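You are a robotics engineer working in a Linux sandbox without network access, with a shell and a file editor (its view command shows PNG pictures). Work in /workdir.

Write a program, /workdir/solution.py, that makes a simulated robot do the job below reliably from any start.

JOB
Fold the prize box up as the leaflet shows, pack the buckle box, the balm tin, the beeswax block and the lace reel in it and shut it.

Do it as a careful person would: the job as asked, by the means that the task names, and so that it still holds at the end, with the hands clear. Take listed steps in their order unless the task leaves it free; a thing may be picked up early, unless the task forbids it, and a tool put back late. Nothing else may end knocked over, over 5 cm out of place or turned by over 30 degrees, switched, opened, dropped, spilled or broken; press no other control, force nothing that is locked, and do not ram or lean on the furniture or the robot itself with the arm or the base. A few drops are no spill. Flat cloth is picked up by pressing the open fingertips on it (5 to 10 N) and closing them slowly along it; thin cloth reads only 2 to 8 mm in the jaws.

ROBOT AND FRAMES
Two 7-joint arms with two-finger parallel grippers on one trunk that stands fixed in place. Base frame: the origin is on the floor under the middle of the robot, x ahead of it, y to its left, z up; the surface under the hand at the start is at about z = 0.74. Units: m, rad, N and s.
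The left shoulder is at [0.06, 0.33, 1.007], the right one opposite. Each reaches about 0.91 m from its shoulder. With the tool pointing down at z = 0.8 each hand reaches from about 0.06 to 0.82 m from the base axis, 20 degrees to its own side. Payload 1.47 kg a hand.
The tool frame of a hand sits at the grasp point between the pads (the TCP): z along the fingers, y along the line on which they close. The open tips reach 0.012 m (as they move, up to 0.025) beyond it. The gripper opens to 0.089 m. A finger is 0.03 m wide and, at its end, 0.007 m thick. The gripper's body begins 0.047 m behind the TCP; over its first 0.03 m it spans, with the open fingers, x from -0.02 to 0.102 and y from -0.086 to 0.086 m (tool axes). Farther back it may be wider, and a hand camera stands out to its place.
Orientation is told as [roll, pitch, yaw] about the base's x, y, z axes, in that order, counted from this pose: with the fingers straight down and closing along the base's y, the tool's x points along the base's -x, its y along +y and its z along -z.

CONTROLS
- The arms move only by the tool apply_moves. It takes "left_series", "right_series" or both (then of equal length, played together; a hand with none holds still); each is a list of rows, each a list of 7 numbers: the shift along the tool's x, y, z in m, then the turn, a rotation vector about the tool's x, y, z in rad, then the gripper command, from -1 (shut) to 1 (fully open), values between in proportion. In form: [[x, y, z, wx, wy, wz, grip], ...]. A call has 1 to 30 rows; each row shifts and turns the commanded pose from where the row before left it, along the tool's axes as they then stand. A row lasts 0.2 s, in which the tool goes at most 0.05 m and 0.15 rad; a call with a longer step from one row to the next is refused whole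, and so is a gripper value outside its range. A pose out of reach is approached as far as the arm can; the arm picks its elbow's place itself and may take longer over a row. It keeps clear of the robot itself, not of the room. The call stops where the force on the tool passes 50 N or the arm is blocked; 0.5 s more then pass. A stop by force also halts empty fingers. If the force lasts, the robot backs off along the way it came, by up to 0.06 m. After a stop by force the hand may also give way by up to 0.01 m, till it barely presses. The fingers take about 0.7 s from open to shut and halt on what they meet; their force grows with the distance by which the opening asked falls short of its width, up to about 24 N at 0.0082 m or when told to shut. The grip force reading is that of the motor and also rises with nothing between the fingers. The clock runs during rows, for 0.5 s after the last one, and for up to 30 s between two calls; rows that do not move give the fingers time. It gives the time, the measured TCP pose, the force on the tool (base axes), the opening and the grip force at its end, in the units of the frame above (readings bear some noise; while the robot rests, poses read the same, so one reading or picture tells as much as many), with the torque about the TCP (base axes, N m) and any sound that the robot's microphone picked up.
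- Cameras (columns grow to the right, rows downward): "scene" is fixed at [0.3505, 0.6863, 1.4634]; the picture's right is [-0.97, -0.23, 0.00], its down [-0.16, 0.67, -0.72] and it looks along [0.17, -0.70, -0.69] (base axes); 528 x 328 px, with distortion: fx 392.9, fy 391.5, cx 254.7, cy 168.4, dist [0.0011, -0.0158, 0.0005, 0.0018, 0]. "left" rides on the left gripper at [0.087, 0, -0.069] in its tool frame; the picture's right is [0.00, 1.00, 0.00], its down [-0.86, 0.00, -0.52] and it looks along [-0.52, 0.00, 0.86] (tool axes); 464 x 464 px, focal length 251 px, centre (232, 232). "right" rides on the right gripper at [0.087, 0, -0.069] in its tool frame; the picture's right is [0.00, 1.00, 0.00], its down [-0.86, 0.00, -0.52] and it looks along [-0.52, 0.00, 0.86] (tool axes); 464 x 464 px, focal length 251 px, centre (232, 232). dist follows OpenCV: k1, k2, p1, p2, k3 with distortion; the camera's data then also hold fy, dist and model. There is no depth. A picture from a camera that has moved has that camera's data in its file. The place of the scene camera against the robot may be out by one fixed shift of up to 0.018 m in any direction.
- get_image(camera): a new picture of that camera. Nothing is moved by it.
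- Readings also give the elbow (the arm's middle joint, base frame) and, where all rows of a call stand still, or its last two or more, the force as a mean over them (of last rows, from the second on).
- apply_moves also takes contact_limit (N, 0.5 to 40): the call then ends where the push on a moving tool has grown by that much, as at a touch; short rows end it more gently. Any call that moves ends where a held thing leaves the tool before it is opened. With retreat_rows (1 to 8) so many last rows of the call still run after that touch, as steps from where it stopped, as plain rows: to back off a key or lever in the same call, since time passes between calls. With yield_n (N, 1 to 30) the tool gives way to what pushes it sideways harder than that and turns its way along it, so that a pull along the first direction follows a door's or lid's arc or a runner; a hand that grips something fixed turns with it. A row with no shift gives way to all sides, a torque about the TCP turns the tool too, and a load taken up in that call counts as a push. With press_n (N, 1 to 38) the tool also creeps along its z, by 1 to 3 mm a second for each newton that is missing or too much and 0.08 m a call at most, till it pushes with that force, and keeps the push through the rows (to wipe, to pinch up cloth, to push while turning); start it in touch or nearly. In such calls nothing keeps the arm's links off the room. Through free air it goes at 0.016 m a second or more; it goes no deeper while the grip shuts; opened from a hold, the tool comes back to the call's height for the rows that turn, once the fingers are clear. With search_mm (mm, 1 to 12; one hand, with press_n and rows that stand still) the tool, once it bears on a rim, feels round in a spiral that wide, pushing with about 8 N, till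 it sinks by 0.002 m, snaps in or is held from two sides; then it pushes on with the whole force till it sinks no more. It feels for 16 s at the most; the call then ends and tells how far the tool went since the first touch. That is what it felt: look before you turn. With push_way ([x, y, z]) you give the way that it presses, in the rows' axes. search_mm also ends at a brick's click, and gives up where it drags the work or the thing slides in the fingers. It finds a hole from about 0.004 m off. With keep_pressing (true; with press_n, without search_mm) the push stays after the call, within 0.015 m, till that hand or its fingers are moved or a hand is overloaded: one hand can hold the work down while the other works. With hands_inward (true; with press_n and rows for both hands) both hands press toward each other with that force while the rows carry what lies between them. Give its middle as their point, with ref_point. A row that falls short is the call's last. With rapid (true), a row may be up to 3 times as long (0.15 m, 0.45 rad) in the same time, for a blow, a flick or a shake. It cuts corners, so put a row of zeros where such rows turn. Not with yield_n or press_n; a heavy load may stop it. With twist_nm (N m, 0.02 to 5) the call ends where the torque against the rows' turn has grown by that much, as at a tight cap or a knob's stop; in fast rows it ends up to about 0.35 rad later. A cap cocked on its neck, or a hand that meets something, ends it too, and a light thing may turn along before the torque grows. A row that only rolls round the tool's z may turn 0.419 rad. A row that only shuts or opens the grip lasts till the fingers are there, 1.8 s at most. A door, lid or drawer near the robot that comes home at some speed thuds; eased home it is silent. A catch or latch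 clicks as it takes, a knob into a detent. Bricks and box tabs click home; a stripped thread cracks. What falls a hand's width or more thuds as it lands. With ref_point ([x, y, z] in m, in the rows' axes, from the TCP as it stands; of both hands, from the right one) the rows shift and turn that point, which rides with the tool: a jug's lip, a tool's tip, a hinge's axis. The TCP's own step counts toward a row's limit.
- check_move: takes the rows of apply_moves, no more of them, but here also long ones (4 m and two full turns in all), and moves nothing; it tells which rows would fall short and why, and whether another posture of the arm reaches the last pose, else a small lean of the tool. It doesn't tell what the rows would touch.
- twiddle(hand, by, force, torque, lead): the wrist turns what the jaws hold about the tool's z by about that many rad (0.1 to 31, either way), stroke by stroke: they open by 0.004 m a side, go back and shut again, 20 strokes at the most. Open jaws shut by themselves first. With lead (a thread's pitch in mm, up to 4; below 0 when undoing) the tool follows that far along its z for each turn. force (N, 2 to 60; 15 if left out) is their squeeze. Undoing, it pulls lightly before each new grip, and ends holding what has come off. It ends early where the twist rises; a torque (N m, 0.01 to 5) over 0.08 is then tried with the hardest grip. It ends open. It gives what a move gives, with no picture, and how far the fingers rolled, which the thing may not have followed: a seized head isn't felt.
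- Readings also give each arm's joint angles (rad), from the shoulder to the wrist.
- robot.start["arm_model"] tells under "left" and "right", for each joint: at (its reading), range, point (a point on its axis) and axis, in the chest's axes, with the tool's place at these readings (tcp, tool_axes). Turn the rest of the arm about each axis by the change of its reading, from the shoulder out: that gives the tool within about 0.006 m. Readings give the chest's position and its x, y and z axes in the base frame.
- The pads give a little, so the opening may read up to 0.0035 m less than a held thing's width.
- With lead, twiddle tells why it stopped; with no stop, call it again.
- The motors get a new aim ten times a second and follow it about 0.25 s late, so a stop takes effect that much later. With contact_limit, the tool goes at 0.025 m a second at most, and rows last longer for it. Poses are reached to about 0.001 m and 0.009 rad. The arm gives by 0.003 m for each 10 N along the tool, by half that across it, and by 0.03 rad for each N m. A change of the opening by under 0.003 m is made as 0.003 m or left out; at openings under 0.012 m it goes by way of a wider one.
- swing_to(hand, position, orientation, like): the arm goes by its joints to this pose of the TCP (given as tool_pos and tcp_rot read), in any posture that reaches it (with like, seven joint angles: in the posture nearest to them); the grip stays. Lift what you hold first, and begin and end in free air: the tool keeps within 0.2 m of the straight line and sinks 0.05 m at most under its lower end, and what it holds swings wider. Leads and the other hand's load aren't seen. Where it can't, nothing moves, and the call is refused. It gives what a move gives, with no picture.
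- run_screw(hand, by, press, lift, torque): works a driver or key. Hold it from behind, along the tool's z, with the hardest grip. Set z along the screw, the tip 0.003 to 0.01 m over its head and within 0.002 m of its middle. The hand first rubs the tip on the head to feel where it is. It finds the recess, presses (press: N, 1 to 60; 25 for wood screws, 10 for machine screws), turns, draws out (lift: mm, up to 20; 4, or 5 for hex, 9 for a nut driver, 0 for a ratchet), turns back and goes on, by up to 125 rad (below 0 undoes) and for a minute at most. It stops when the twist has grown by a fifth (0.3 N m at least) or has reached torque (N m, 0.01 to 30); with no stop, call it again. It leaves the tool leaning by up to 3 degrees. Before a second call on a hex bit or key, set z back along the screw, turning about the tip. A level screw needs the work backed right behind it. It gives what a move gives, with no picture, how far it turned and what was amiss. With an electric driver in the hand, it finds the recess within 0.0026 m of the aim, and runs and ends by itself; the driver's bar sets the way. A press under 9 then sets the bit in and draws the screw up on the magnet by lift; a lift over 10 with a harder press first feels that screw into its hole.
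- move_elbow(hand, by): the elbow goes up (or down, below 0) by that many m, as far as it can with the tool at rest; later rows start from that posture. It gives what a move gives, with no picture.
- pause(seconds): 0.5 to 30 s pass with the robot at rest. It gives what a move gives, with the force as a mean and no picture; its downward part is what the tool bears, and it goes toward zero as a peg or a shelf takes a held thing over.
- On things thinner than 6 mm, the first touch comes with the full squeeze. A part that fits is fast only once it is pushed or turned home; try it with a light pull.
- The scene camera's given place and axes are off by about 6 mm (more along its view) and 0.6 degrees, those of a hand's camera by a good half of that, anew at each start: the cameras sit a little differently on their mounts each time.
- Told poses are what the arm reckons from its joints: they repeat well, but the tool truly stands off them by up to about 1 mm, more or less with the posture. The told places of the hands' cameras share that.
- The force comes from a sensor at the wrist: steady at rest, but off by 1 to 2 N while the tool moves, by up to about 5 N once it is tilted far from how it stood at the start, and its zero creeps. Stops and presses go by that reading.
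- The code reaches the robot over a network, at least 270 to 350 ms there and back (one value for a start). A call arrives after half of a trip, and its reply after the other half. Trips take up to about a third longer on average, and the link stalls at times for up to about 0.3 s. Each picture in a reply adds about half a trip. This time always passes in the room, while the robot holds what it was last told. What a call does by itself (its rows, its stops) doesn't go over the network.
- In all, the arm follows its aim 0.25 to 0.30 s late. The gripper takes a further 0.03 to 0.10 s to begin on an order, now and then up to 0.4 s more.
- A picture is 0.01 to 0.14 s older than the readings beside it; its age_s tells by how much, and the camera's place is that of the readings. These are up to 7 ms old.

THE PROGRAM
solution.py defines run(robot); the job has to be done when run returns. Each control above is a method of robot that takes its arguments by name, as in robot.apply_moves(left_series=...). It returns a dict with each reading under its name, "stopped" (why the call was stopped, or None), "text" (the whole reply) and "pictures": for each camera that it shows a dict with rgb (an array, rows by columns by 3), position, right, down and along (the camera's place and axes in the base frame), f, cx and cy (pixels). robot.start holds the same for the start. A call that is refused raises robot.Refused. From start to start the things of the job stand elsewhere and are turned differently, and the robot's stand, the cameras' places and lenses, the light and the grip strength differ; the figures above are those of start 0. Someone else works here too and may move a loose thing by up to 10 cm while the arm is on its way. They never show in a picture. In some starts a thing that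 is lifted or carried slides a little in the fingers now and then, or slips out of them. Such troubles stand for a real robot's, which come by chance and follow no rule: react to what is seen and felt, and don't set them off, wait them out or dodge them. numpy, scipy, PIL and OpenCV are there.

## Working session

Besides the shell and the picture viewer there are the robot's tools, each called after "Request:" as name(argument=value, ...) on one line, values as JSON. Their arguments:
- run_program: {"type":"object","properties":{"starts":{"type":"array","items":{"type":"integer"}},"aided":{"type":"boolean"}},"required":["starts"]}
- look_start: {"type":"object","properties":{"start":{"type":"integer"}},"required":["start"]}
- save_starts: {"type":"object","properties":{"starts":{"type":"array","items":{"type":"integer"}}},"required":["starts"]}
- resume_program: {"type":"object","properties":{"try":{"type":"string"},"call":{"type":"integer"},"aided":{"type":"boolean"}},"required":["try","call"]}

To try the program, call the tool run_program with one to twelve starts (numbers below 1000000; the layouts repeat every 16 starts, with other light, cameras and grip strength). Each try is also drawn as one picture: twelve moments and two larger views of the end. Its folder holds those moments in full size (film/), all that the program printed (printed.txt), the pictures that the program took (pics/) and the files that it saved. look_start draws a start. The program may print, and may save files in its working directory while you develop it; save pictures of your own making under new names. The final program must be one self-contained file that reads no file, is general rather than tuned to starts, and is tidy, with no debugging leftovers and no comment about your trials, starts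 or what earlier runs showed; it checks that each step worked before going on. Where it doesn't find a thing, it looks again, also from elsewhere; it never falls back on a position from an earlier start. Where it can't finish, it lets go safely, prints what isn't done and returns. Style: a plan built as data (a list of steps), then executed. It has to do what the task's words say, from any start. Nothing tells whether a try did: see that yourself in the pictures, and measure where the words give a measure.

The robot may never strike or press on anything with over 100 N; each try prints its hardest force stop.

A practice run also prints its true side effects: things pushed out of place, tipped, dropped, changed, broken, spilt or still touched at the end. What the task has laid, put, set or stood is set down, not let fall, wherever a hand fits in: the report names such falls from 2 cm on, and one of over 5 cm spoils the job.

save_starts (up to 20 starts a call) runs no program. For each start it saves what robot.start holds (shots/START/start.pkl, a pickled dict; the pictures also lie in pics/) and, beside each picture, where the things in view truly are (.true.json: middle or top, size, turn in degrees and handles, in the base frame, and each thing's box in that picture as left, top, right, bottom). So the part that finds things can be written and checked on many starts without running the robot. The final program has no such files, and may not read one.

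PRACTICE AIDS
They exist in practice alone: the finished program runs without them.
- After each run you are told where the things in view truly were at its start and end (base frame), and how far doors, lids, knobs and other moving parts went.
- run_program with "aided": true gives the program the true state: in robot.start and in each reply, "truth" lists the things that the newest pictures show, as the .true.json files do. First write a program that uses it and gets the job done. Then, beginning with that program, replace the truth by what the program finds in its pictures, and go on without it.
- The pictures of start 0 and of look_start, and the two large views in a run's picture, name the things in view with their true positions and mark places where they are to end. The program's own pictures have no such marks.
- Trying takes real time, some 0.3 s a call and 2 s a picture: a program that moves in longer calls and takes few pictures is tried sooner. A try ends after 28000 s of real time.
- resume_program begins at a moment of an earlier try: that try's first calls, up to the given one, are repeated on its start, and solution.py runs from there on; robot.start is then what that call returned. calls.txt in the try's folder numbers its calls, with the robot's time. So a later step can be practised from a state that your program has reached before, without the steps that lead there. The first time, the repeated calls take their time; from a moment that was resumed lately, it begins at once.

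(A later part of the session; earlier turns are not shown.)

```bash
cd /workdir; ls; wc -l src/*.py; cat mk.sh; cat src/motion.py
```

```text
handshape.py
last.sh
mk.sh
mont.py
off.py
old
pics
rect.py
runs
shots
solution.py
src
start0
t1.py
t2.py
t3.py
t4.py
tab.py
top.py
v
   92 src/dev.py
   96 src/fold0.py
  277 src/fold1.py
   99 src/job.py
  234 src/motion.py
   71 src/route.py
  458 src/see.py
  443 src/skills.py
 1770 total
#!/bin/bash
# mk.sh [options-line] [run step]
cat src/motion.py src/see.py src/route.py src/skills.py src/job.py src/dev.py > solution.py
echo "$1" >> solution.py
if [ -n "$2" ]; then R=$(ls -d runs/$2*); L=$(grep "^$3 " $(find $R -name states.txt) | tail -1); echo "RESUME='$(echo $L | cut -d' ' -f3)'" >> solution.py; echo "$R call $(echo $L | cut -d' ' -f2)"; fi
python -c "compile(open('solution.py').read(),'s','exec')"
import re
from collections import namedtuple

import cv2
import numpy as np
from scipy.ndimage import binary_fill_holes, distance_transform_edt
from scipy.spatial.transform import Rotation

# Lengths are in mm and angles in degrees, except where the robot is spoken to.
HANDS = ("left", "right")
TABLE = 740.0
TIP = 24.5                      # shut finger tips beyond the TCP
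SIDE = 15.0                     # half the width of a finger
NOSE = np.array([(x, y, z) for x in (-SIDE, SIDE) for y, z in ((6.5, 0), (-6.5, 0), (13, -7), (-13, -7))])
SHOULDER = {"left": np.array([60.0, 330.0]), "right": np.array([60.0, -330.0])}
WRIST = 250.0                   # up the tool from the tips
REACH = 695.0                   # of the wrist from the shoulder, on the level
DOWN = np.diag([-1.0, 1.0, -1.0])
UP = np.array([0.0, 0.0, 1.0])


def vec(*a):
    return np.array(a, float)


def sin(a):
    return np.sin(np.radians(a))


def cos(a):
    return np.cos(np.radians(a))


def way(heading):
    return vec(cos(heading), sin(heading), 0)


def turn(rotvec):
    return Rotation.from_rotvec(np.radians(rotvec)).as_matrix()


def grip_for(width):
    return width / 44.35 - 1


def tips_beyond(width):
    """How far open finger tips reach beyond shut ones."""
    return np.interp(grip_for(width), [-1, -0.5, 0, 0.5, 1], [24.5, 25, 23.3, 19.3, 12.1]) - TIP


def wrap(a, middle=0.0):
    return (a - middle + 180.0) % 360.0 - 180.0 + middle


def outward(hand, place):
    """The heading from the hand's shoulder to the place, within the range of its wrist."""
    x, y = place[:2] - SHOULDER[hand]
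    return np.degrees(np.arctan2(y, x)) + (360 if hand == "left" else 0)


class Pose:
    """A hand: where its shut tips are, the heading of its camera side, its lean and its grip."""

    def __init__(self, tip, heading, lean=(0, 0, 0), grip=-1.0):
        self.tip, self.heading, self.lean, self.grip = vec(*tip), heading, vec(*lean), grip

    @property
    def axes(self):
        return turn(np.cross(UP, self.lean)) @ turn(UP * (self.heading - 180)) @ DOWN

    @property
    def tcp(self):
        return self.tip - TIP * self.axes[:, 2]

    def turned(self, axes):
        """This pose with these tool axes; its heading stays within half a turn."""
        back = -axes[:, 2]
        lean = vec(back[0], back[1], 0) * np.degrees(np.arccos(min(back[2], 1))) / max(np.hypot(*back[:2]), 1e-9)
        side = turn(-np.cross(UP, lean)) @ axes[:, 0]
        return self.but(heading=wrap(np.degrees(np.arctan2(side[1], side[0])), self.heading), lean=lean)

    def but(self, **changes):
        return Pose(**{**vars(self), **changes})

    def moved(self, by):
        return self.but(tip=self.tip + by)

    def at_height(self, z):
        return self.but(tip=vec(self.tip[0], self.tip[1], TABLE + z))

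    def toward(self, other, s):
        return Pose(self.tip + s * (other.tip - self.tip), self.heading + s * (other.heading - self.heading),
                    self.lean + s * (other.lean - self.lean), other.grip)


class Frame:
    """The box's own frame: x to its right side, y to its lid, z up from the table."""

    def __init__(self, x, y, yaw):
        self.place, self.origin, self.yaw, self.axes = vec(x, y, yaw), vec(x, y, TABLE), yaw, turn(UP * yaw)

    def point(self, p):
        return self.origin + np.asarray(p, float) @ self.axes.T

    def local(self, p):
        return (np.asarray(p, float) - self.origin) @ self.axes

    def pose(self, p, heading, lean=(0, 0, 0), grip=-1.0, by=(0, 0, 0)):
        """The pose that puts the hand's point `by` (tool axes, from the tips) at p."""
        pose = Pose(self.point(p), heading + self.yaw, self.axes @ vec(*lean), grip)
        return pose.moved(-pose.axes @ vec(*by))

    def touch(self, p, normal, heading, lean=(0, 0, 0)):
        """Shut fingers that touch, at p, a face with this outward normal."""
        depth = -NOSE @ self.pose(p, heading, lean).axes.T @ (self.axes @ normal)
        share = np.exp((depth - depth.max()) / 0.7)
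        return self.pose(p, heading, lean, by=share @ NOSE / share.sum())

    def pad(self, p, heading, out, width, lean):
        """Open fingers that lean toward `out`, with the tip of the pad on that side at p."""
        side = np.sign(way(heading - 90) @ way(out))
        return self.pose(p, heading, way(out) * lean, grip_for(width), by=(0, side * width / 2, tips_beyond(width)))


class Trouble(Exception):
    pass


class Arms:
    """Plays waypoints as rows and keeps track of the commanded poses, which the robot does not tell."""

    READING = np.diag([0.6, 0.6, 0.6, 0.3, 0.3, 0.3]) ** 2

    def __init__(self, robot):
        self.robot, self.reply, self.pose, self.doubt = robot, robot.start, {}, {}
        self.zero = dict.fromkeys(HANDS, 0.0)
        for hand in HANDS:
            roll = np.degrees(self.reply[hand + "_joint angles"][6])
            grip = -1.0 if self.width(hand) < 4 else min(1.0, grip_for(self.width(hand)))
            self.pose[hand] = Pose((0, 0, 0), 330 + roll if hand == "left" else 40 - roll, grip=grip)
            self.restart(hand)

    def measured(self, hand):
        axes = Rotation.from_euler("xyz", self.reply[hand + "_tcp_rot"]).as_matrix() @ DOWN
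        return self.pose[hand].turned(axes).but(tip=1000 * vec(*self.reply[hand + "_tool_pos"]) + TIP * axes[:, 2])

    def restart(self, hand):
        self.pose[hand], self.doubt[hand] = self.measured(hand), self.READING.copy()

    def track(self, hand, went):
        """Kalman step: in free air the reading shows where the commanded pose lies."""
        carry = np.eye(6)
        carry[:3, 3:] = np.radians(np.cross(went, np.eye(3)))
        self.doubt[hand] = doubt = carry @ self.doubt[hand] @ carry.T + 0.01 * self.READING
        pose, seen = self.pose[hand], self.measured(hand)
        miss = vec(*seen.tip - pose.tip, *Rotation.from_matrix(seen.axes @ pose.axes.T).as_rotvec(degrees=True))
        if np.linalg.norm(self.force(hand)) < 1.2:
            gain = doubt @ np.linalg.inv(doubt + self.READING)
            fix = gain @ miss
            self.pose[hand] = pose.moved(fix[:3]).turned(turn(fix[3:]) @ pose.axes)
            self.doubt[hand] = doubt - gain @ doubt

    def force(self, hand):
        return vec(*self.reply[hand + "_ft_force"]) - self.zero[hand]

    def tare(self, hand):
        self.zero[hand] = self.zero[hand] + self.force(hand)

    def width(self, hand):
        return 1000 * self.reply[hand + "_width"]

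    def sample(self, paths):
        """Poses row by row for {hand: [(pose, mm per row), ...]}; a hand that is done waits."""
        series = {}
        for hand, path in paths.items():
            now, poses = self.pose[hand], []
            for goal, step in path:
                swing = abs(goal.heading - now.heading) + np.linalg.norm(goal.lean - now.lean)
                shift = max(np.linalg.norm(goal.tcp - now.tcp), np.linalg.norm(goal.tip - now.tip))
                n = max(1, int(np.ceil(max(shift / step, swing / 8.4) - 1e-6)))
                poses += [now.toward(goal, (i + 1) / n) for i in range(n)]
                now = goal
            series[hand] = poses
        n = max(map(len, series.values()))
        return {hand: poses + poses[-1:] * (n - len(poses)) for hand, poses in series.items()}

    def rows(self, hand, poses):
        rows = []
        for a, b in zip([self.pose[hand]] + poses, poses):
            shift = a.axes.T @ (b.tcp - a.tcp) / 1000
            rows.append([float(v) for v in (*shift, *Rotation.from_matrix(a.axes.T @ b.axes).as_rotvec(), b.grip)])
        return rows

    def move(self, paths, laden=False, **options):
        """Plays the paths; gives False where a contact_limit ended them."""
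        series = self.sample(paths)
        while any(series.values()):
            part, before = {hand: poses[:30] for hand, poses in series.items()}, dict(self.pose)
            self.reply = self.robot.apply_moves(**{h + "_series": self.rows(h, p) for h, p in part.items()}, **options)
            self.pose.update({hand: poses[-1] for hand, poses in part.items()})
            self.note(part)
            stopped = self.reply["stopped"]
            short = [hand for hand in part if hand + " hand out of reach" in self.reply["text"]]
            for hand in HANDS if stopped else short:
                self.restart(hand)
            if stopped and "left the tool" in stopped and not laden:
                row = int(re.search(r"row (\d+)", stopped)[1])      # open fingers only grazed the card: go on
                series = self.sample({h: at(12, *series[h][row:] or series[h][-1:]) if h in series else at(5, before[h])
                                      for h in HANDS})
            elif stopped and "as much as was asked" in stopped:
                return False
            elif stopped or short:
                raise Trouble(stopped or "the " + short[0] + " hand did not reach its place")
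            else:
                for hand in part:
                    self.track(hand, self.pose[hand].tip - before[hand].tip)
                series = {hand: poses[30:] for hand, poses in series.items()}
        return True

    def pause(self, seconds):
        self.reply = self.robot.pause(seconds=seconds)

    def travel(self, hand, goal, z):
        """The path up to z over the table and across to above the goal."""
        now, z = self.pose[hand], max(z, goal.tip[2] - TABLE)
        return at(40, now.at_height(max(z, now.tip[2] - TABLE))) + at(48, goal.at_height(z))

    def note(self, part):
        pass


def at(step, *poses):
    return [(pose, step) for pose in poses]
```

```bash
cd /workdir; cat src/see.py
```

```text
def strip(x0, x1, y0, y1):
    return [(x0, y0), (x1, y0), (x1, y1), (x0, y1)]


def panels():
    """The flat blank: for each panel its parent, a point of its hinge, the way it points and its outline."""
    found = {
        "base": (None, (0, 0), 0, strip(-91.5, 91.5, -76.5, 76.5)),
        "front wall": ("base", (0, -76.5), 270, strip(-91.5, 91.5, -76.5, -125.5)),
        "wall top": ("front wall", (0, -125.5), 270, strip(-90, 90, -125.5, -132.2)),
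        "inner wall": ("wall top", (0, -132.2), 270, [(88.5, -132.2), (86, -179), (-86, -179), (-88.5, -132.2)]),
        "back wall": ("base", (0, 76.5), 90, strip(-91.5, 91.5, 76.5, 126)),
        "lid": ("back wall", (0, 126), 90, strip(-87, 87, 126, 269)),
        "flap": ("lid", (0, 269), 90, [(81, 269), (70, 309), (-70, 309), (-81, 269)])}
    for hand, s in SIGN.items():
        for name, parent, hinge, out, outline in (
                (" side", "base", (91.5, 0), OUT[hand], strip(91.5, 140.5, -73.2, 73.2)),
                (" front ear", hand + " side", (0, -73.2), 270,
                 [(93, -73.2), (139.5, -73.2), (138.5, -113), (128, -132), (94, -132)]),
                (" back ear", hand + " side", (0, 73.2), 90,
                 [(93, 73.2), (139.5, 73.2), (138.5, 111), (128, 128.5), (94, 128.5)]),
                (" wing", "lid", (87, 0), OUT[hand],
                 [(87, 129), (103, 140), (117, 156), (126, 175), (126, 245.5), (87, 262.5)]),
                (" tab", "inner wall", (0, -179), 270, strip(33, 69, -179, -181.8))):
            found[hand + name] = (parent, (s * hinge[0], hinge[1]), out, [(s * x, y) for x, y in outline])
    return found


SIGN = {"left": -1, "right": 1}
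OTHER = {"left": "right", "right": "left"}
OUT = {"left": 180, "right": 0}
PANELS = panels()


def rim_marks(pitch=5.0):
    """Marks along the rims of all panels: the panel's number, the place and the step to the next mark."""
    marks = []
    for number, (_, _, _, outline) in enumerate(PANELS.values()):
        for a, b in zip(outline, outline[1:] + outline[:1]):
            a, b = vec(*a, 1.5), vec(*b, 1.5)
            n = max(1, round(np.linalg.norm(b - a) / pitch))
            marks += [(number, a + (b - a) * (i + 0.5) / n, (b - a) / n) for i in range(n)]
    return map(np.array, zip(*marks))


OWNER, MARKS, STEPS = rim_marks()


def sample(image, pixels):
    pixels = pixels.astype(np.float32)
    found = cv2.remap(image, pixels.reshape(len(pixels), -1, 2), None, cv2.INTER_LINEAR)
    return found.reshape(pixels.shape[:-1] + image.shape[2:])


def grown(mask, px):
    """The mask grown by so many pixels, or shrunk if that is below zero."""
    disc = cv2.getStructuringElement(cv2.MORPH_ELLIPSE, (2 * abs(px) + 1,) * 2)
    return (cv2.dilate if px > 0 else cv2.erode)(mask.astype(np.uint8), disc) > 0


class Camera:
    def __init__(self, position, axes, focal=250.0, centre=(232, 232)):
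        self.position, self.axes, self.focal, self.centre = position, axes, focal, vec(*centre)

    def pixels(self, points):
        d = (points - self.position) @ self.axes
        return self.focal * d[..., :2] / np.maximum(d[..., 2:], 20.0) + self.centre

    def places(self, pixels, z):
        """Where the rays of these pixels meet the plane z above the table."""
        flat = (pixels - self.centre) / self.focal
        rays = np.concatenate([flat, np.ones_like(flat[..., :1])], -1) @ self.axes.T
        return self.position + rays * (TABLE + z - self.position[2]) / np.minimum(rays[..., 2:], -0.05)

    def reseated(self, mount):
        return Camera(self.position + self.axes @ mount[:3], self.axes @ turn(mount[3:]), self.focal, self.centre)


class View:
    """A hand's picture. Its shade is high on wood and lower on card, whatever the wood's grain."""

    def __init__(self, hand, picture, mount):
        self.hand, axes = hand, np.array([picture["right"], picture["down"], picture["along"]], float).T
        self.told = Camera(1000 * vec(*picture["position"]), axes, picture["f"], (picture["cx"], picture["cy"]))
        self.camera = self.told.reseated(mount)
        self.rgb = cv2.GaussianBlur(picture["rgb"].astype(np.float32), (0, 0), 0.7)
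        red, green, blue = self.rgb.transpose(2, 0, 1)
        wood = np.maximum(red + 0.5 * green - 0.85 * blue, 0)
        wood /= np.percentile(wood[:280], 88) + 1
        self.shade = np.log(wood + 0.15)
        bright = self.rgb.max(2)
        clear = ~grown(grown(bright < 0.33 * np.percentile(bright, 90), -3), 8)
        clear[:4] = clear[385:] = clear[:, :4] = clear[:, -4:] = False
        self.clear = clear.astype(np.float32)
        brown = (red - blue > 0.16 * red) & (green > blue) & (red > 0.97 * green)
        self.brown, self.tan = brown.astype(np.float32), (brown & (wood > 0.42)).astype(np.float32)

    def steps(self, pixels, normals, reach):
        """How the shade rises along each normal, at offsets of up to `reach` pixels."""
        offsets = np.arange(-reach - 1.5, reach + 1.6, 0.5)
        pixels = pixels[:, None] + offsets[:, None] * normals[:, None]
        line, brown = sample(self.shade, pixels), sample(self.brown, pixels)
        return offsets[3:-3], (line[:, 6:] - line[:, :-6]) * (brown[:, :-6] > 0.5)


class Box:
    """The box as it is believed to stand: its frame and the angles of its hinges."""

    def __init__(self, frame, angles=()):
        self.frame, self.angles = frame, {**dict.fromkeys(PANELS, 0.0), **dict(angles)}
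        placed = {None: (frame.axes, frame.origin)}
        for name, (parent, hinge, out, _) in PANELS.items():
            (axes, origin), hinge = placed[parent], vec(*hinge, 1.5)
            bent = axes @ turn(way(out - 90) * self.angles[name]) if self.angles[name] else axes
            placed[name] = (bent, origin + (axes - bent) @ hinge)
        self.axes, self.origins = map(np.array, zip(*[placed[name] for name in PANELS]))

    def folded(self, angles):
        return Box(self.frame, {**self.angles, **angles})

    @property
    def top(self):
        return max(self.marks()[:, 2].max() - TABLE, 52.0)

    def marks(self, which=slice(None), offset=0.0):
        owner = OWNER[which]
        return np.einsum("nij,nj->ni", self.axes[owner], MARKS[which] + offset) + self.origins[owner]

    def rims(self, camera):
        """The marks' pixels, the rims' normals there and the pixels from mark to mark."""
        pixels = camera.pixels(self.marks())
        along = camera.pixels(self.marks(offset=STEPS)) - pixels
        length = np.linalg.norm(along, axis=1) + 1e-6
        return pixels, along[:, ::-1] * (1, -1) / length[:, None], length

    def silhouette(self, camera):
        """The marks on the box's outline in a picture: numbers, offsets to the face, pixels, normals, lengths."""
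        cover = np.zeros((464, 464), np.uint8)
        for (_, _, _, outline), axes, origin in zip(PANELS.values(), self.axes, self.origins):
            corners = camera.pixels(np.array([(x, y, z) for x, y in outline for z in (0, 3)]) @ axes.T + origin)
            cv2.fillConvexPoly(cover, cv2.convexHull((16 * corners).astype(np.int32)), 1, shift=4)
        pixels, normals, length = self.rims(camera)
        thick = ((camera.pixels(self.marks(offset=1.5 * UP)) - pixels) * normals).sum(1)
        number = np.tile(np.arange(len(pixels)), 2)
        normals, thick = np.vstack([normals, -normals]), np.hstack([thick, -thick])
        pixels = pixels[number] + abs(thick)[:, None] * normals
        keep = sample(cover, pixels[:, None] + vec(2, 3.5, 5)[:, None] * normals[:, None]).max(1) == 0
        keep &= (abs(pixels - 232).max(1) < 226) & (length[number] > 0.8)
        return number[keep], np.sign(thick[keep])[:, None] * 1.5 * UP, pixels[keep], normals[keep], length[number[keep]]

    def visible(self, view, camera=None):
        """The part of the silhouette that stands against the wood with nothing dark near it."""
        parts = self.silhouette(camera or view.camera)
        pixels, normals = parts[2:4]
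        keep = sample(view.clear, pixels) * sample(view.tan, pixels + 6 * normals) > 0.9 if len(pixels) else []
        return [part[keep] for part in parts]

    def support(self, views, slack=1.5):
        """The pixels of outline that the pictures bear out, and those that they should."""
        found = expected = 0.0
        for view in views:
            _, _, pixels, normals, length = self.visible(view)
            if len(pixels):
                found += length @ np.clip((view.steps(pixels, normals, slack)[1].max(1) - 0.04) / 0.06, 0, 1)
                expected += length.sum()
        return found, expected


def fit(box, views, hinges=(), mounts=None, reaches=(10, 7, 4, 3, 2, 2)):
    """Lays the box's outline on the edges in the pictures. Given `mounts`, it corrects these camera seats too."""
    seats, n = list(mounts or ()), 3 + len(hinges)
    start = np.hstack([box.frame.origin[:2], box.frame.yaw, [box.angles[h] for h in hinges], *map((mounts or {}).get, seats)])
    spread = np.hstack([40, 40, 15, [12] * len(hinges), ([3.5] * 3 + [0.35] * 3) * len(seats)])
    usual = start * (np.arange(len(start)) < n)

    def state(p):
        tried = dict(zip(seats, p[n:].reshape(-1, 6)))
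        cameras = [view.told.reseated(tried[view.hand]) if view.hand in tried else view.camera for view in views]
        return Box(Frame(*p[:3]), {**box.angles, **dict(zip(hinges, p[3:]))}), cameras

    p = start.copy()
    for reach in reaches:
        (now, cameras), matches = state(p), []
        for i, (view, camera) in enumerate(zip(views, cameras)):
            number, face, pixels, normals, _ = now.visible(view, camera)
            if len(number):
                offsets, rise = view.steps(pixels, normals, reach)
                best = (np.sqrt(np.maximum(rise, 0)) * np.exp(-0.2 * (offsets / reach) ** 2)).argmax(1)
                trust = np.clip((rise[np.arange(len(best)), best] - 0.04) / 0.08, 0, 1)
                matches.append((i, number, face, pixels + offsets[best, None] * normals, normals, trust))
        if not matches:
            break

        def misses(q):
            there, seen = state(q)
            return np.hstack([((seen[i].pixels(there.marks(number, face)) - edge) * normals).sum(1)
                              for i, number, face, edge, normals, _ in matches])

        miss, step = misses(p), np.zeros(len(p))
        slopes = np.array([(misses(p + d) - miss) / 0.05 for d in 0.05 * np.eye(len(p))]).T
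        for scale in (0.6 * reach, 0.3 * reach, 0.25 * reach):
            weights = np.hstack([m[-1] for m in matches]) / (1 + ((miss + slopes @ step) / scale) ** 2) / 4
            step = -np.linalg.solve((slopes.T * weights) @ slopes + np.diag(spread ** -2),
                                    (slopes.T * weights) @ miss + (p - usual) / spread ** 2)
        p += step
    box, cameras = state(p)
    if mounts:
        mounts.update(zip(seats, p[n:].reshape(-1, 6)))
        for view, camera in zip(views, cameras):
            view.camera = camera
    return box


CELL = 4.0
GRID = np.stack(np.meshgrid(np.arange(100, 1000, CELL), np.arange(-760, 640, CELL), [TABLE], indexing="ij"), -1)[:, :, 0]


def from_above(view, z):
    """The pixels of the grid's cells, and how well the picture shows each."""
    pixels = view.camera.pixels(GRID + z * UP)
    rays = GRID + z * UP - view.camera.position
    steep = (rays[..., 2] / np.linalg.norm(rays, axis=-1)) ** 4
    return pixels, (steep * (rays @ view.camera.axes[:, 2] > 30) * (sample(view.clear, pixels) > 0.99)).astype(np.float32)


def search(box, views):
    """Finds the box anywhere on the table by matching its outline, at every turn, to the edges in the pictures."""
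    z = 0.4 * np.percentile(box.marks()[:, 2] - TABLE, 80)
    field, weight = np.zeros((3, *GRID.shape[:2]), np.float32), 1e-3
    for view in views:
        pixels, shown = from_above(view, z)
        brown = sample(view.brown, pixels)
        rise = np.array(np.gradient(cv2.GaussianBlur(sample(view.shade, pixels), (0, 0), 0.8)))
        field[:2] += shown * grown(brown > 0.5, -2) * rise / np.maximum(np.hypot(*rise), 0.05)
        field[2] += shown * (1 - brown)
        weight = weight + shown
    field = [cv2.GaussianBlur(part / weight, (0, 0), 1.2) for part in field]
    above, model = Camera(vec(0, 60, TABLE + 330), np.diag([1.0, -1.0, -1.0])), Box(Frame(0, 0, 0), box.angles)
    _, _, pixels, normals, length = model.silhouette(above)
    rim, normals = above.places(pixels, z)[:, :2] - (0, 60), normals * (1, -1) * length[:, None]
    inside = 0.9 * (model.marks()[:, :2] - (0, 60))
    found = []
    for yaw in range(-300, 60, 4):
        axes, score = turn(UP * yaw)[:2, :2], 0
        for part, places, worth in zip(field, (rim, rim, inside), (*axes @ normals.T, -1.0)):
            kernel = np.zeros((161, 161), np.float32)
            np.add.at(kernel, tuple(np.rint(places @ axes.T / CELL).astype(int).clip(-80, 80).T + 80), worth)
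            score = score + cv2.filter2D(part, -1, kernel, borderType=cv2.BORDER_CONSTANT)
        found.append((score.max(), *GRID[np.unravel_index(score.argmax(), score.shape)][:2] - axes @ (0, 60), yaw))
    peaks = [now for i, now in enumerate(found) if now >= max(found[i - 1], found[(i + 1) % len(found)])]
    fits = [fit(Box(Frame(*pose), box.angles), views) for _, *pose in sorted(peaks)[-4:]]
    return max(fits, key=lambda fitted: merit(fitted, views, 3))


def merit(box, views, slack=1.5):
    found, expected = box.support(views, slack)
    return found - 0.5 * expected


def locate(box, views, states, loose):
    """Fits the box's place, picks the likeliest of the states and refines it along with the loose hinges."""
    box = fit(box, views, reaches=(10, 7, 4))
    for choices in states:
        box = max([box] + [box.folded(angles) for angles in choices], key=lambda tried: merit(tried, views, 2))
    return fit(box, views, loose, reaches=(5, 4, 3, 2, 2))


def borne_out(box, views):
    found, expected = box.support(views, 2)
    return found > max(0.55 * expected, 180)


class Ground:
    """The table as the survey shows it: where its near edge runs and how much room there is at each place."""

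    def __init__(self, views):
        free = seen = 0
        for view in views:
            pixels, shown = from_above(view, 0)
            red, green, blue = sample(view.rgb, pixels).transpose(2, 0, 1)
            wood = (sample(view.tan, pixels) > 0.5) & (red - blue > 0.21 * red) | (green > 238)
            free, seen = free + shown * wood, seen + shown
        free, middle = free > 0.5 * seen, abs(GRID[0, :, 1] + 100) < 400
        share = free[:, middle].sum(1) / np.maximum((seen > 0)[:, middle].sum(1), 50)
        self.edge = GRID[np.argmax(share > 0.6), 0, 0]
        blocked = grown(grown(~free & (GRID[..., 0] > self.edge + 25), -2), 2)
        blocked = binary_fill_holes(grown(grown(blocked, 8), -8))
        self.map = CELL * (distance_transform_edt(~blocked) - distance_transform_edt(blocked))

    def room(self, places):
        cells = np.clip(np.rint((places - GRID[0, 0, :2]) / CELL).astype(int), 0, np.array(self.map.shape) - 1)
        return self.map[cells[..., 0], cells[..., 1]]


Sighting = namedtuple("Sighting", "miss place yaw")


class Thing:
    """A thing to pack: its length and width, its spot in the box, and a score that is about 1 on its colour."""

    HEIGHT = 20.0
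    RAYS = np.array([way(a)[:2] for a in range(0, 360, 15)])

    def __init__(self, name, size, spot, colour):
        self.name, self.size, self.spot, self.colour = name, vec(*size), vec(*spot), colour
        self.round = size[0] == size[1]
        self.extents = np.array([self.extent(yaw) for yaw in range(180)])

    def extent(self, yaw, rays=RAYS):
        """How far it reaches from its middle along each ray."""
        if self.round:
            return np.full(len(rays), self.size[0] / 2)
        return abs(rays @ turn(UP * yaw)[:2, :2]) @ self.size / 2

    def match(self, pixels, camera, level):
        """The place and yaw at which its outline best meets that of these pixels."""
        z = level(camera.places(pixels.mean(0), 25))
        rim = camera.places(pixels, z + self.HEIGHT)[:, :2]
        seen, foot = (rim @ self.RAYS.T).max(0), self.RAYS @ camera.position[:2]
        shrink = 1 - self.HEIGHT / (camera.position[2] - TABLE - z)
        middles = np.tile(rim.mean(0), (len(self.extents), 1))
        for _ in range(4):
            top = middles @ self.RAYS.T + self.extents
            miss = seen - np.maximum(top, foot + shrink * (top - foot))
            middles += 2 * miss @ self.RAYS / len(self.RAYS)
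        miss = np.sqrt(np.mean(miss ** 2, 1))
        return Sighting(miss.min(), vec(*middles[miss.argmin()], TABLE + z), float(miss.argmin()))

    def find(self, view, level):
        """The patch of its colour that best has its shape, or None. `level` tells how high things lie at a place."""
        score, found = self.colour(*view.rgb.transpose(2, 0, 1) + 4), []
        for least in (0.45, 0.65, 0.85):
            mask = grown(grown(score > least, 1), -1).astype(np.uint8)
            for patch in cv2.findContours(mask, cv2.RETR_LIST, cv2.CHAIN_APPROX_SIMPLE)[0]:
                hull = cv2.convexHull(patch)
                if cv2.contourArea(hull) < 150 or cv2.contourArea(patch, oriented=True) > 0:
                    continue
                seen = self.match(hull[:, 0].astype(float), view.camera, level)
                if seen.miss < 4:
                    inside = cv2.fillConvexPoly(np.zeros_like(mask), hull, 1) > 0
                    contrast = np.percentile(score[inside], 70) - np.median(score[grown(inside, 6) & ~grown(inside, 2)])
                    if contrast > 0.3 + 0.05 * seen.miss:
                        found.append(seen._replace(miss=seen.miss + 4 * max(0, 0.6 - contrast)))
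        return best_of(found)


def best_of(sightings):
    return min(filter(None, sightings), key=lambda seen: seen.miss, default=None)


THINGS = [Thing("buckle box", (66, 46), (-35, -26), lambda r, g, b: np.minimum(b - r, 2 * (b - g)) / b / 0.48),
          Thing("balm tin", (52, 52), (-42, 32), lambda r, g, b: np.minimum(r - 2 * g + b, r - b) / r / 0.4),
          Thing("beeswax block", (60, 36), (38, 30), lambda r, g, b: (np.minimum(r, g) - b) / g / 0.53),
          Thing("lace reel", (48, 48), (44, -25), lambda r, g, b: (g - np.maximum(r, 0.97 * b)) / g / 0.17)]


def overhead(place, heading, height=330):
    """The pose that has the hand's camera that high over the place."""
    return Frame(*place[:2], 0).pose(UP * height, heading, -13 * way(heading), by=(87, 0, -69 - TIP))


class Eyes:
    """Takes the pictures and keeps what they have shown of the table, the box and the things."""

    def __init__(self, arms):
        self.arms, self.mounts = arms, {hand: np.zeros(6) for hand in HANDS}
        self.box, self.ground, self.things, self.loose = Box(Frame(0, 0, 0)), None, {}, []

    def view(self, hand):
        return View(hand, self.arms.robot.get_image(camera=hand)["pictures"][hand], self.mounts[hand])

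    def go(self, **goals):
        z = self.box.top + 25
        self.arms.move({hand: self.arms.travel(hand, goal, z) + at(40, goal) for hand, goal in goals.items()})
        for hand in goals:
            self.arms.tare(hand)

    def aside(self, hand):
        """A pose beside the box, out of the other hand's way."""
        x, y, _ = self.box.frame.origin
        return Pose((np.clip(x, 330, 480), np.clip(y - 310 * SIGN[hand], -520, 420), TABLE + 200),
                    np.clip(self.arms.pose[hand].heading, *{"left": (330, 450), "right": (-90, 90)}[hand]))

    def over_box(self, hand, heading):
        frame = self.box.frame
        place = np.clip(frame.point((0, 60, 0))[:2], (300, -400), (560, 100))
        self.go(**{hand: overhead(place, heading + np.clip(frame.yaw, -190, -70)), OTHER[hand]: self.aside(OTHER[hand])})
        return self.view(hand)

    def survey(self):
        """Looks the whole table over."""
        views = []
        for x in (330, 580):
            self.go(left=Pose((x, 210, TABLE + 320), 180), right=Pose((x, -260, TABLE + 320), 180))
            views += [self.view(hand) for hand in HANDS]
        self.ground = self.ground or Ground(views)
        self.box = search(self.box, views)
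        for thing in THINGS:
            self.things[thing] = best_of(thing.find(view, self.level) for view in views)
        found, expected = self.box.support(views, 4)
        if found < max(0.45 * expected, 180):
            raise Trouble("the box is not to be seen")

    def calibrate(self):
        """Finds how the cameras sit on the hands, from views of the flat box from opposite sides."""
        views = [self.over_box(*how) for how in (("left", 360), ("right", 180), ("right", 0))]
        mounts = dict(self.mounts)
        box = fit(self.box, views, mounts=mounts, reaches=(12, 10, 7, 4, 3, 2, 2))
        if not borne_out(box, views):
            raise Trouble("the pictures of the box disagree")
        self.box, self.mounts = box, mounts

    def look(self, states=()):
        """Measures the box, and what lies in it, from above; looks farther afield where it isn't found."""
        for attempt in range(4):
            views, before = [self.over_box("right", 180)], self.box
            box = locate(before, views, states, self.loose)
            if not borne_out(box, views):
                box = max(box, locate(search(box, views), views, states, self.loose), key=lambda b: merit(b, views))
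            self.looked(box, views)
            if borne_out(box, views):
                self.box = box
                if np.linalg.norm(box.frame.origin - before.frame.origin) < 40:
                    self.things.update({thing: thing.find(views[0], self.level) or self.outside(thing) for thing in THINGS})
                    return
            elif attempt < 3:
                self.survey()
        raise Trouble("the box is not to be made out")

    def looked(self, box, views):
        pass

    def in_tray(self, place):
        return np.all(abs(self.box.frame.local(place)[:2]) < (90, 75))

    def outside(self, thing):
        """Where the thing was last seen, unless that was in the box."""
        seen = self.things[thing]
        return seen if seen and not self.in_tray(seen.place) else None

    def level(self, place):
        """How high a thing lies there: on the box's floor, on the board or on the table."""
        return 3.0 if self.in_tray(place) else 12.0 if self.ground.room(place[:2]) < 0 else 0.0

    def seek(self, thing):
        """Looks straight down on the thing with the left hand's camera."""
        for _ in range(4):
            if not self.things[thing]:
                self.survey()
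            before = self.things[thing]
            if before:
                self.go(left=overhead(before.place, outward("left", before.place), 260), right=self.aside("right"))
                self.things[thing] = seen = thing.find(self.view("left"), self.level)
                if seen and np.linalg.norm(seen.place - before.place) < 40:
                    return seen
        raise Trouble("the " + thing.name + " is not to be seen")
```

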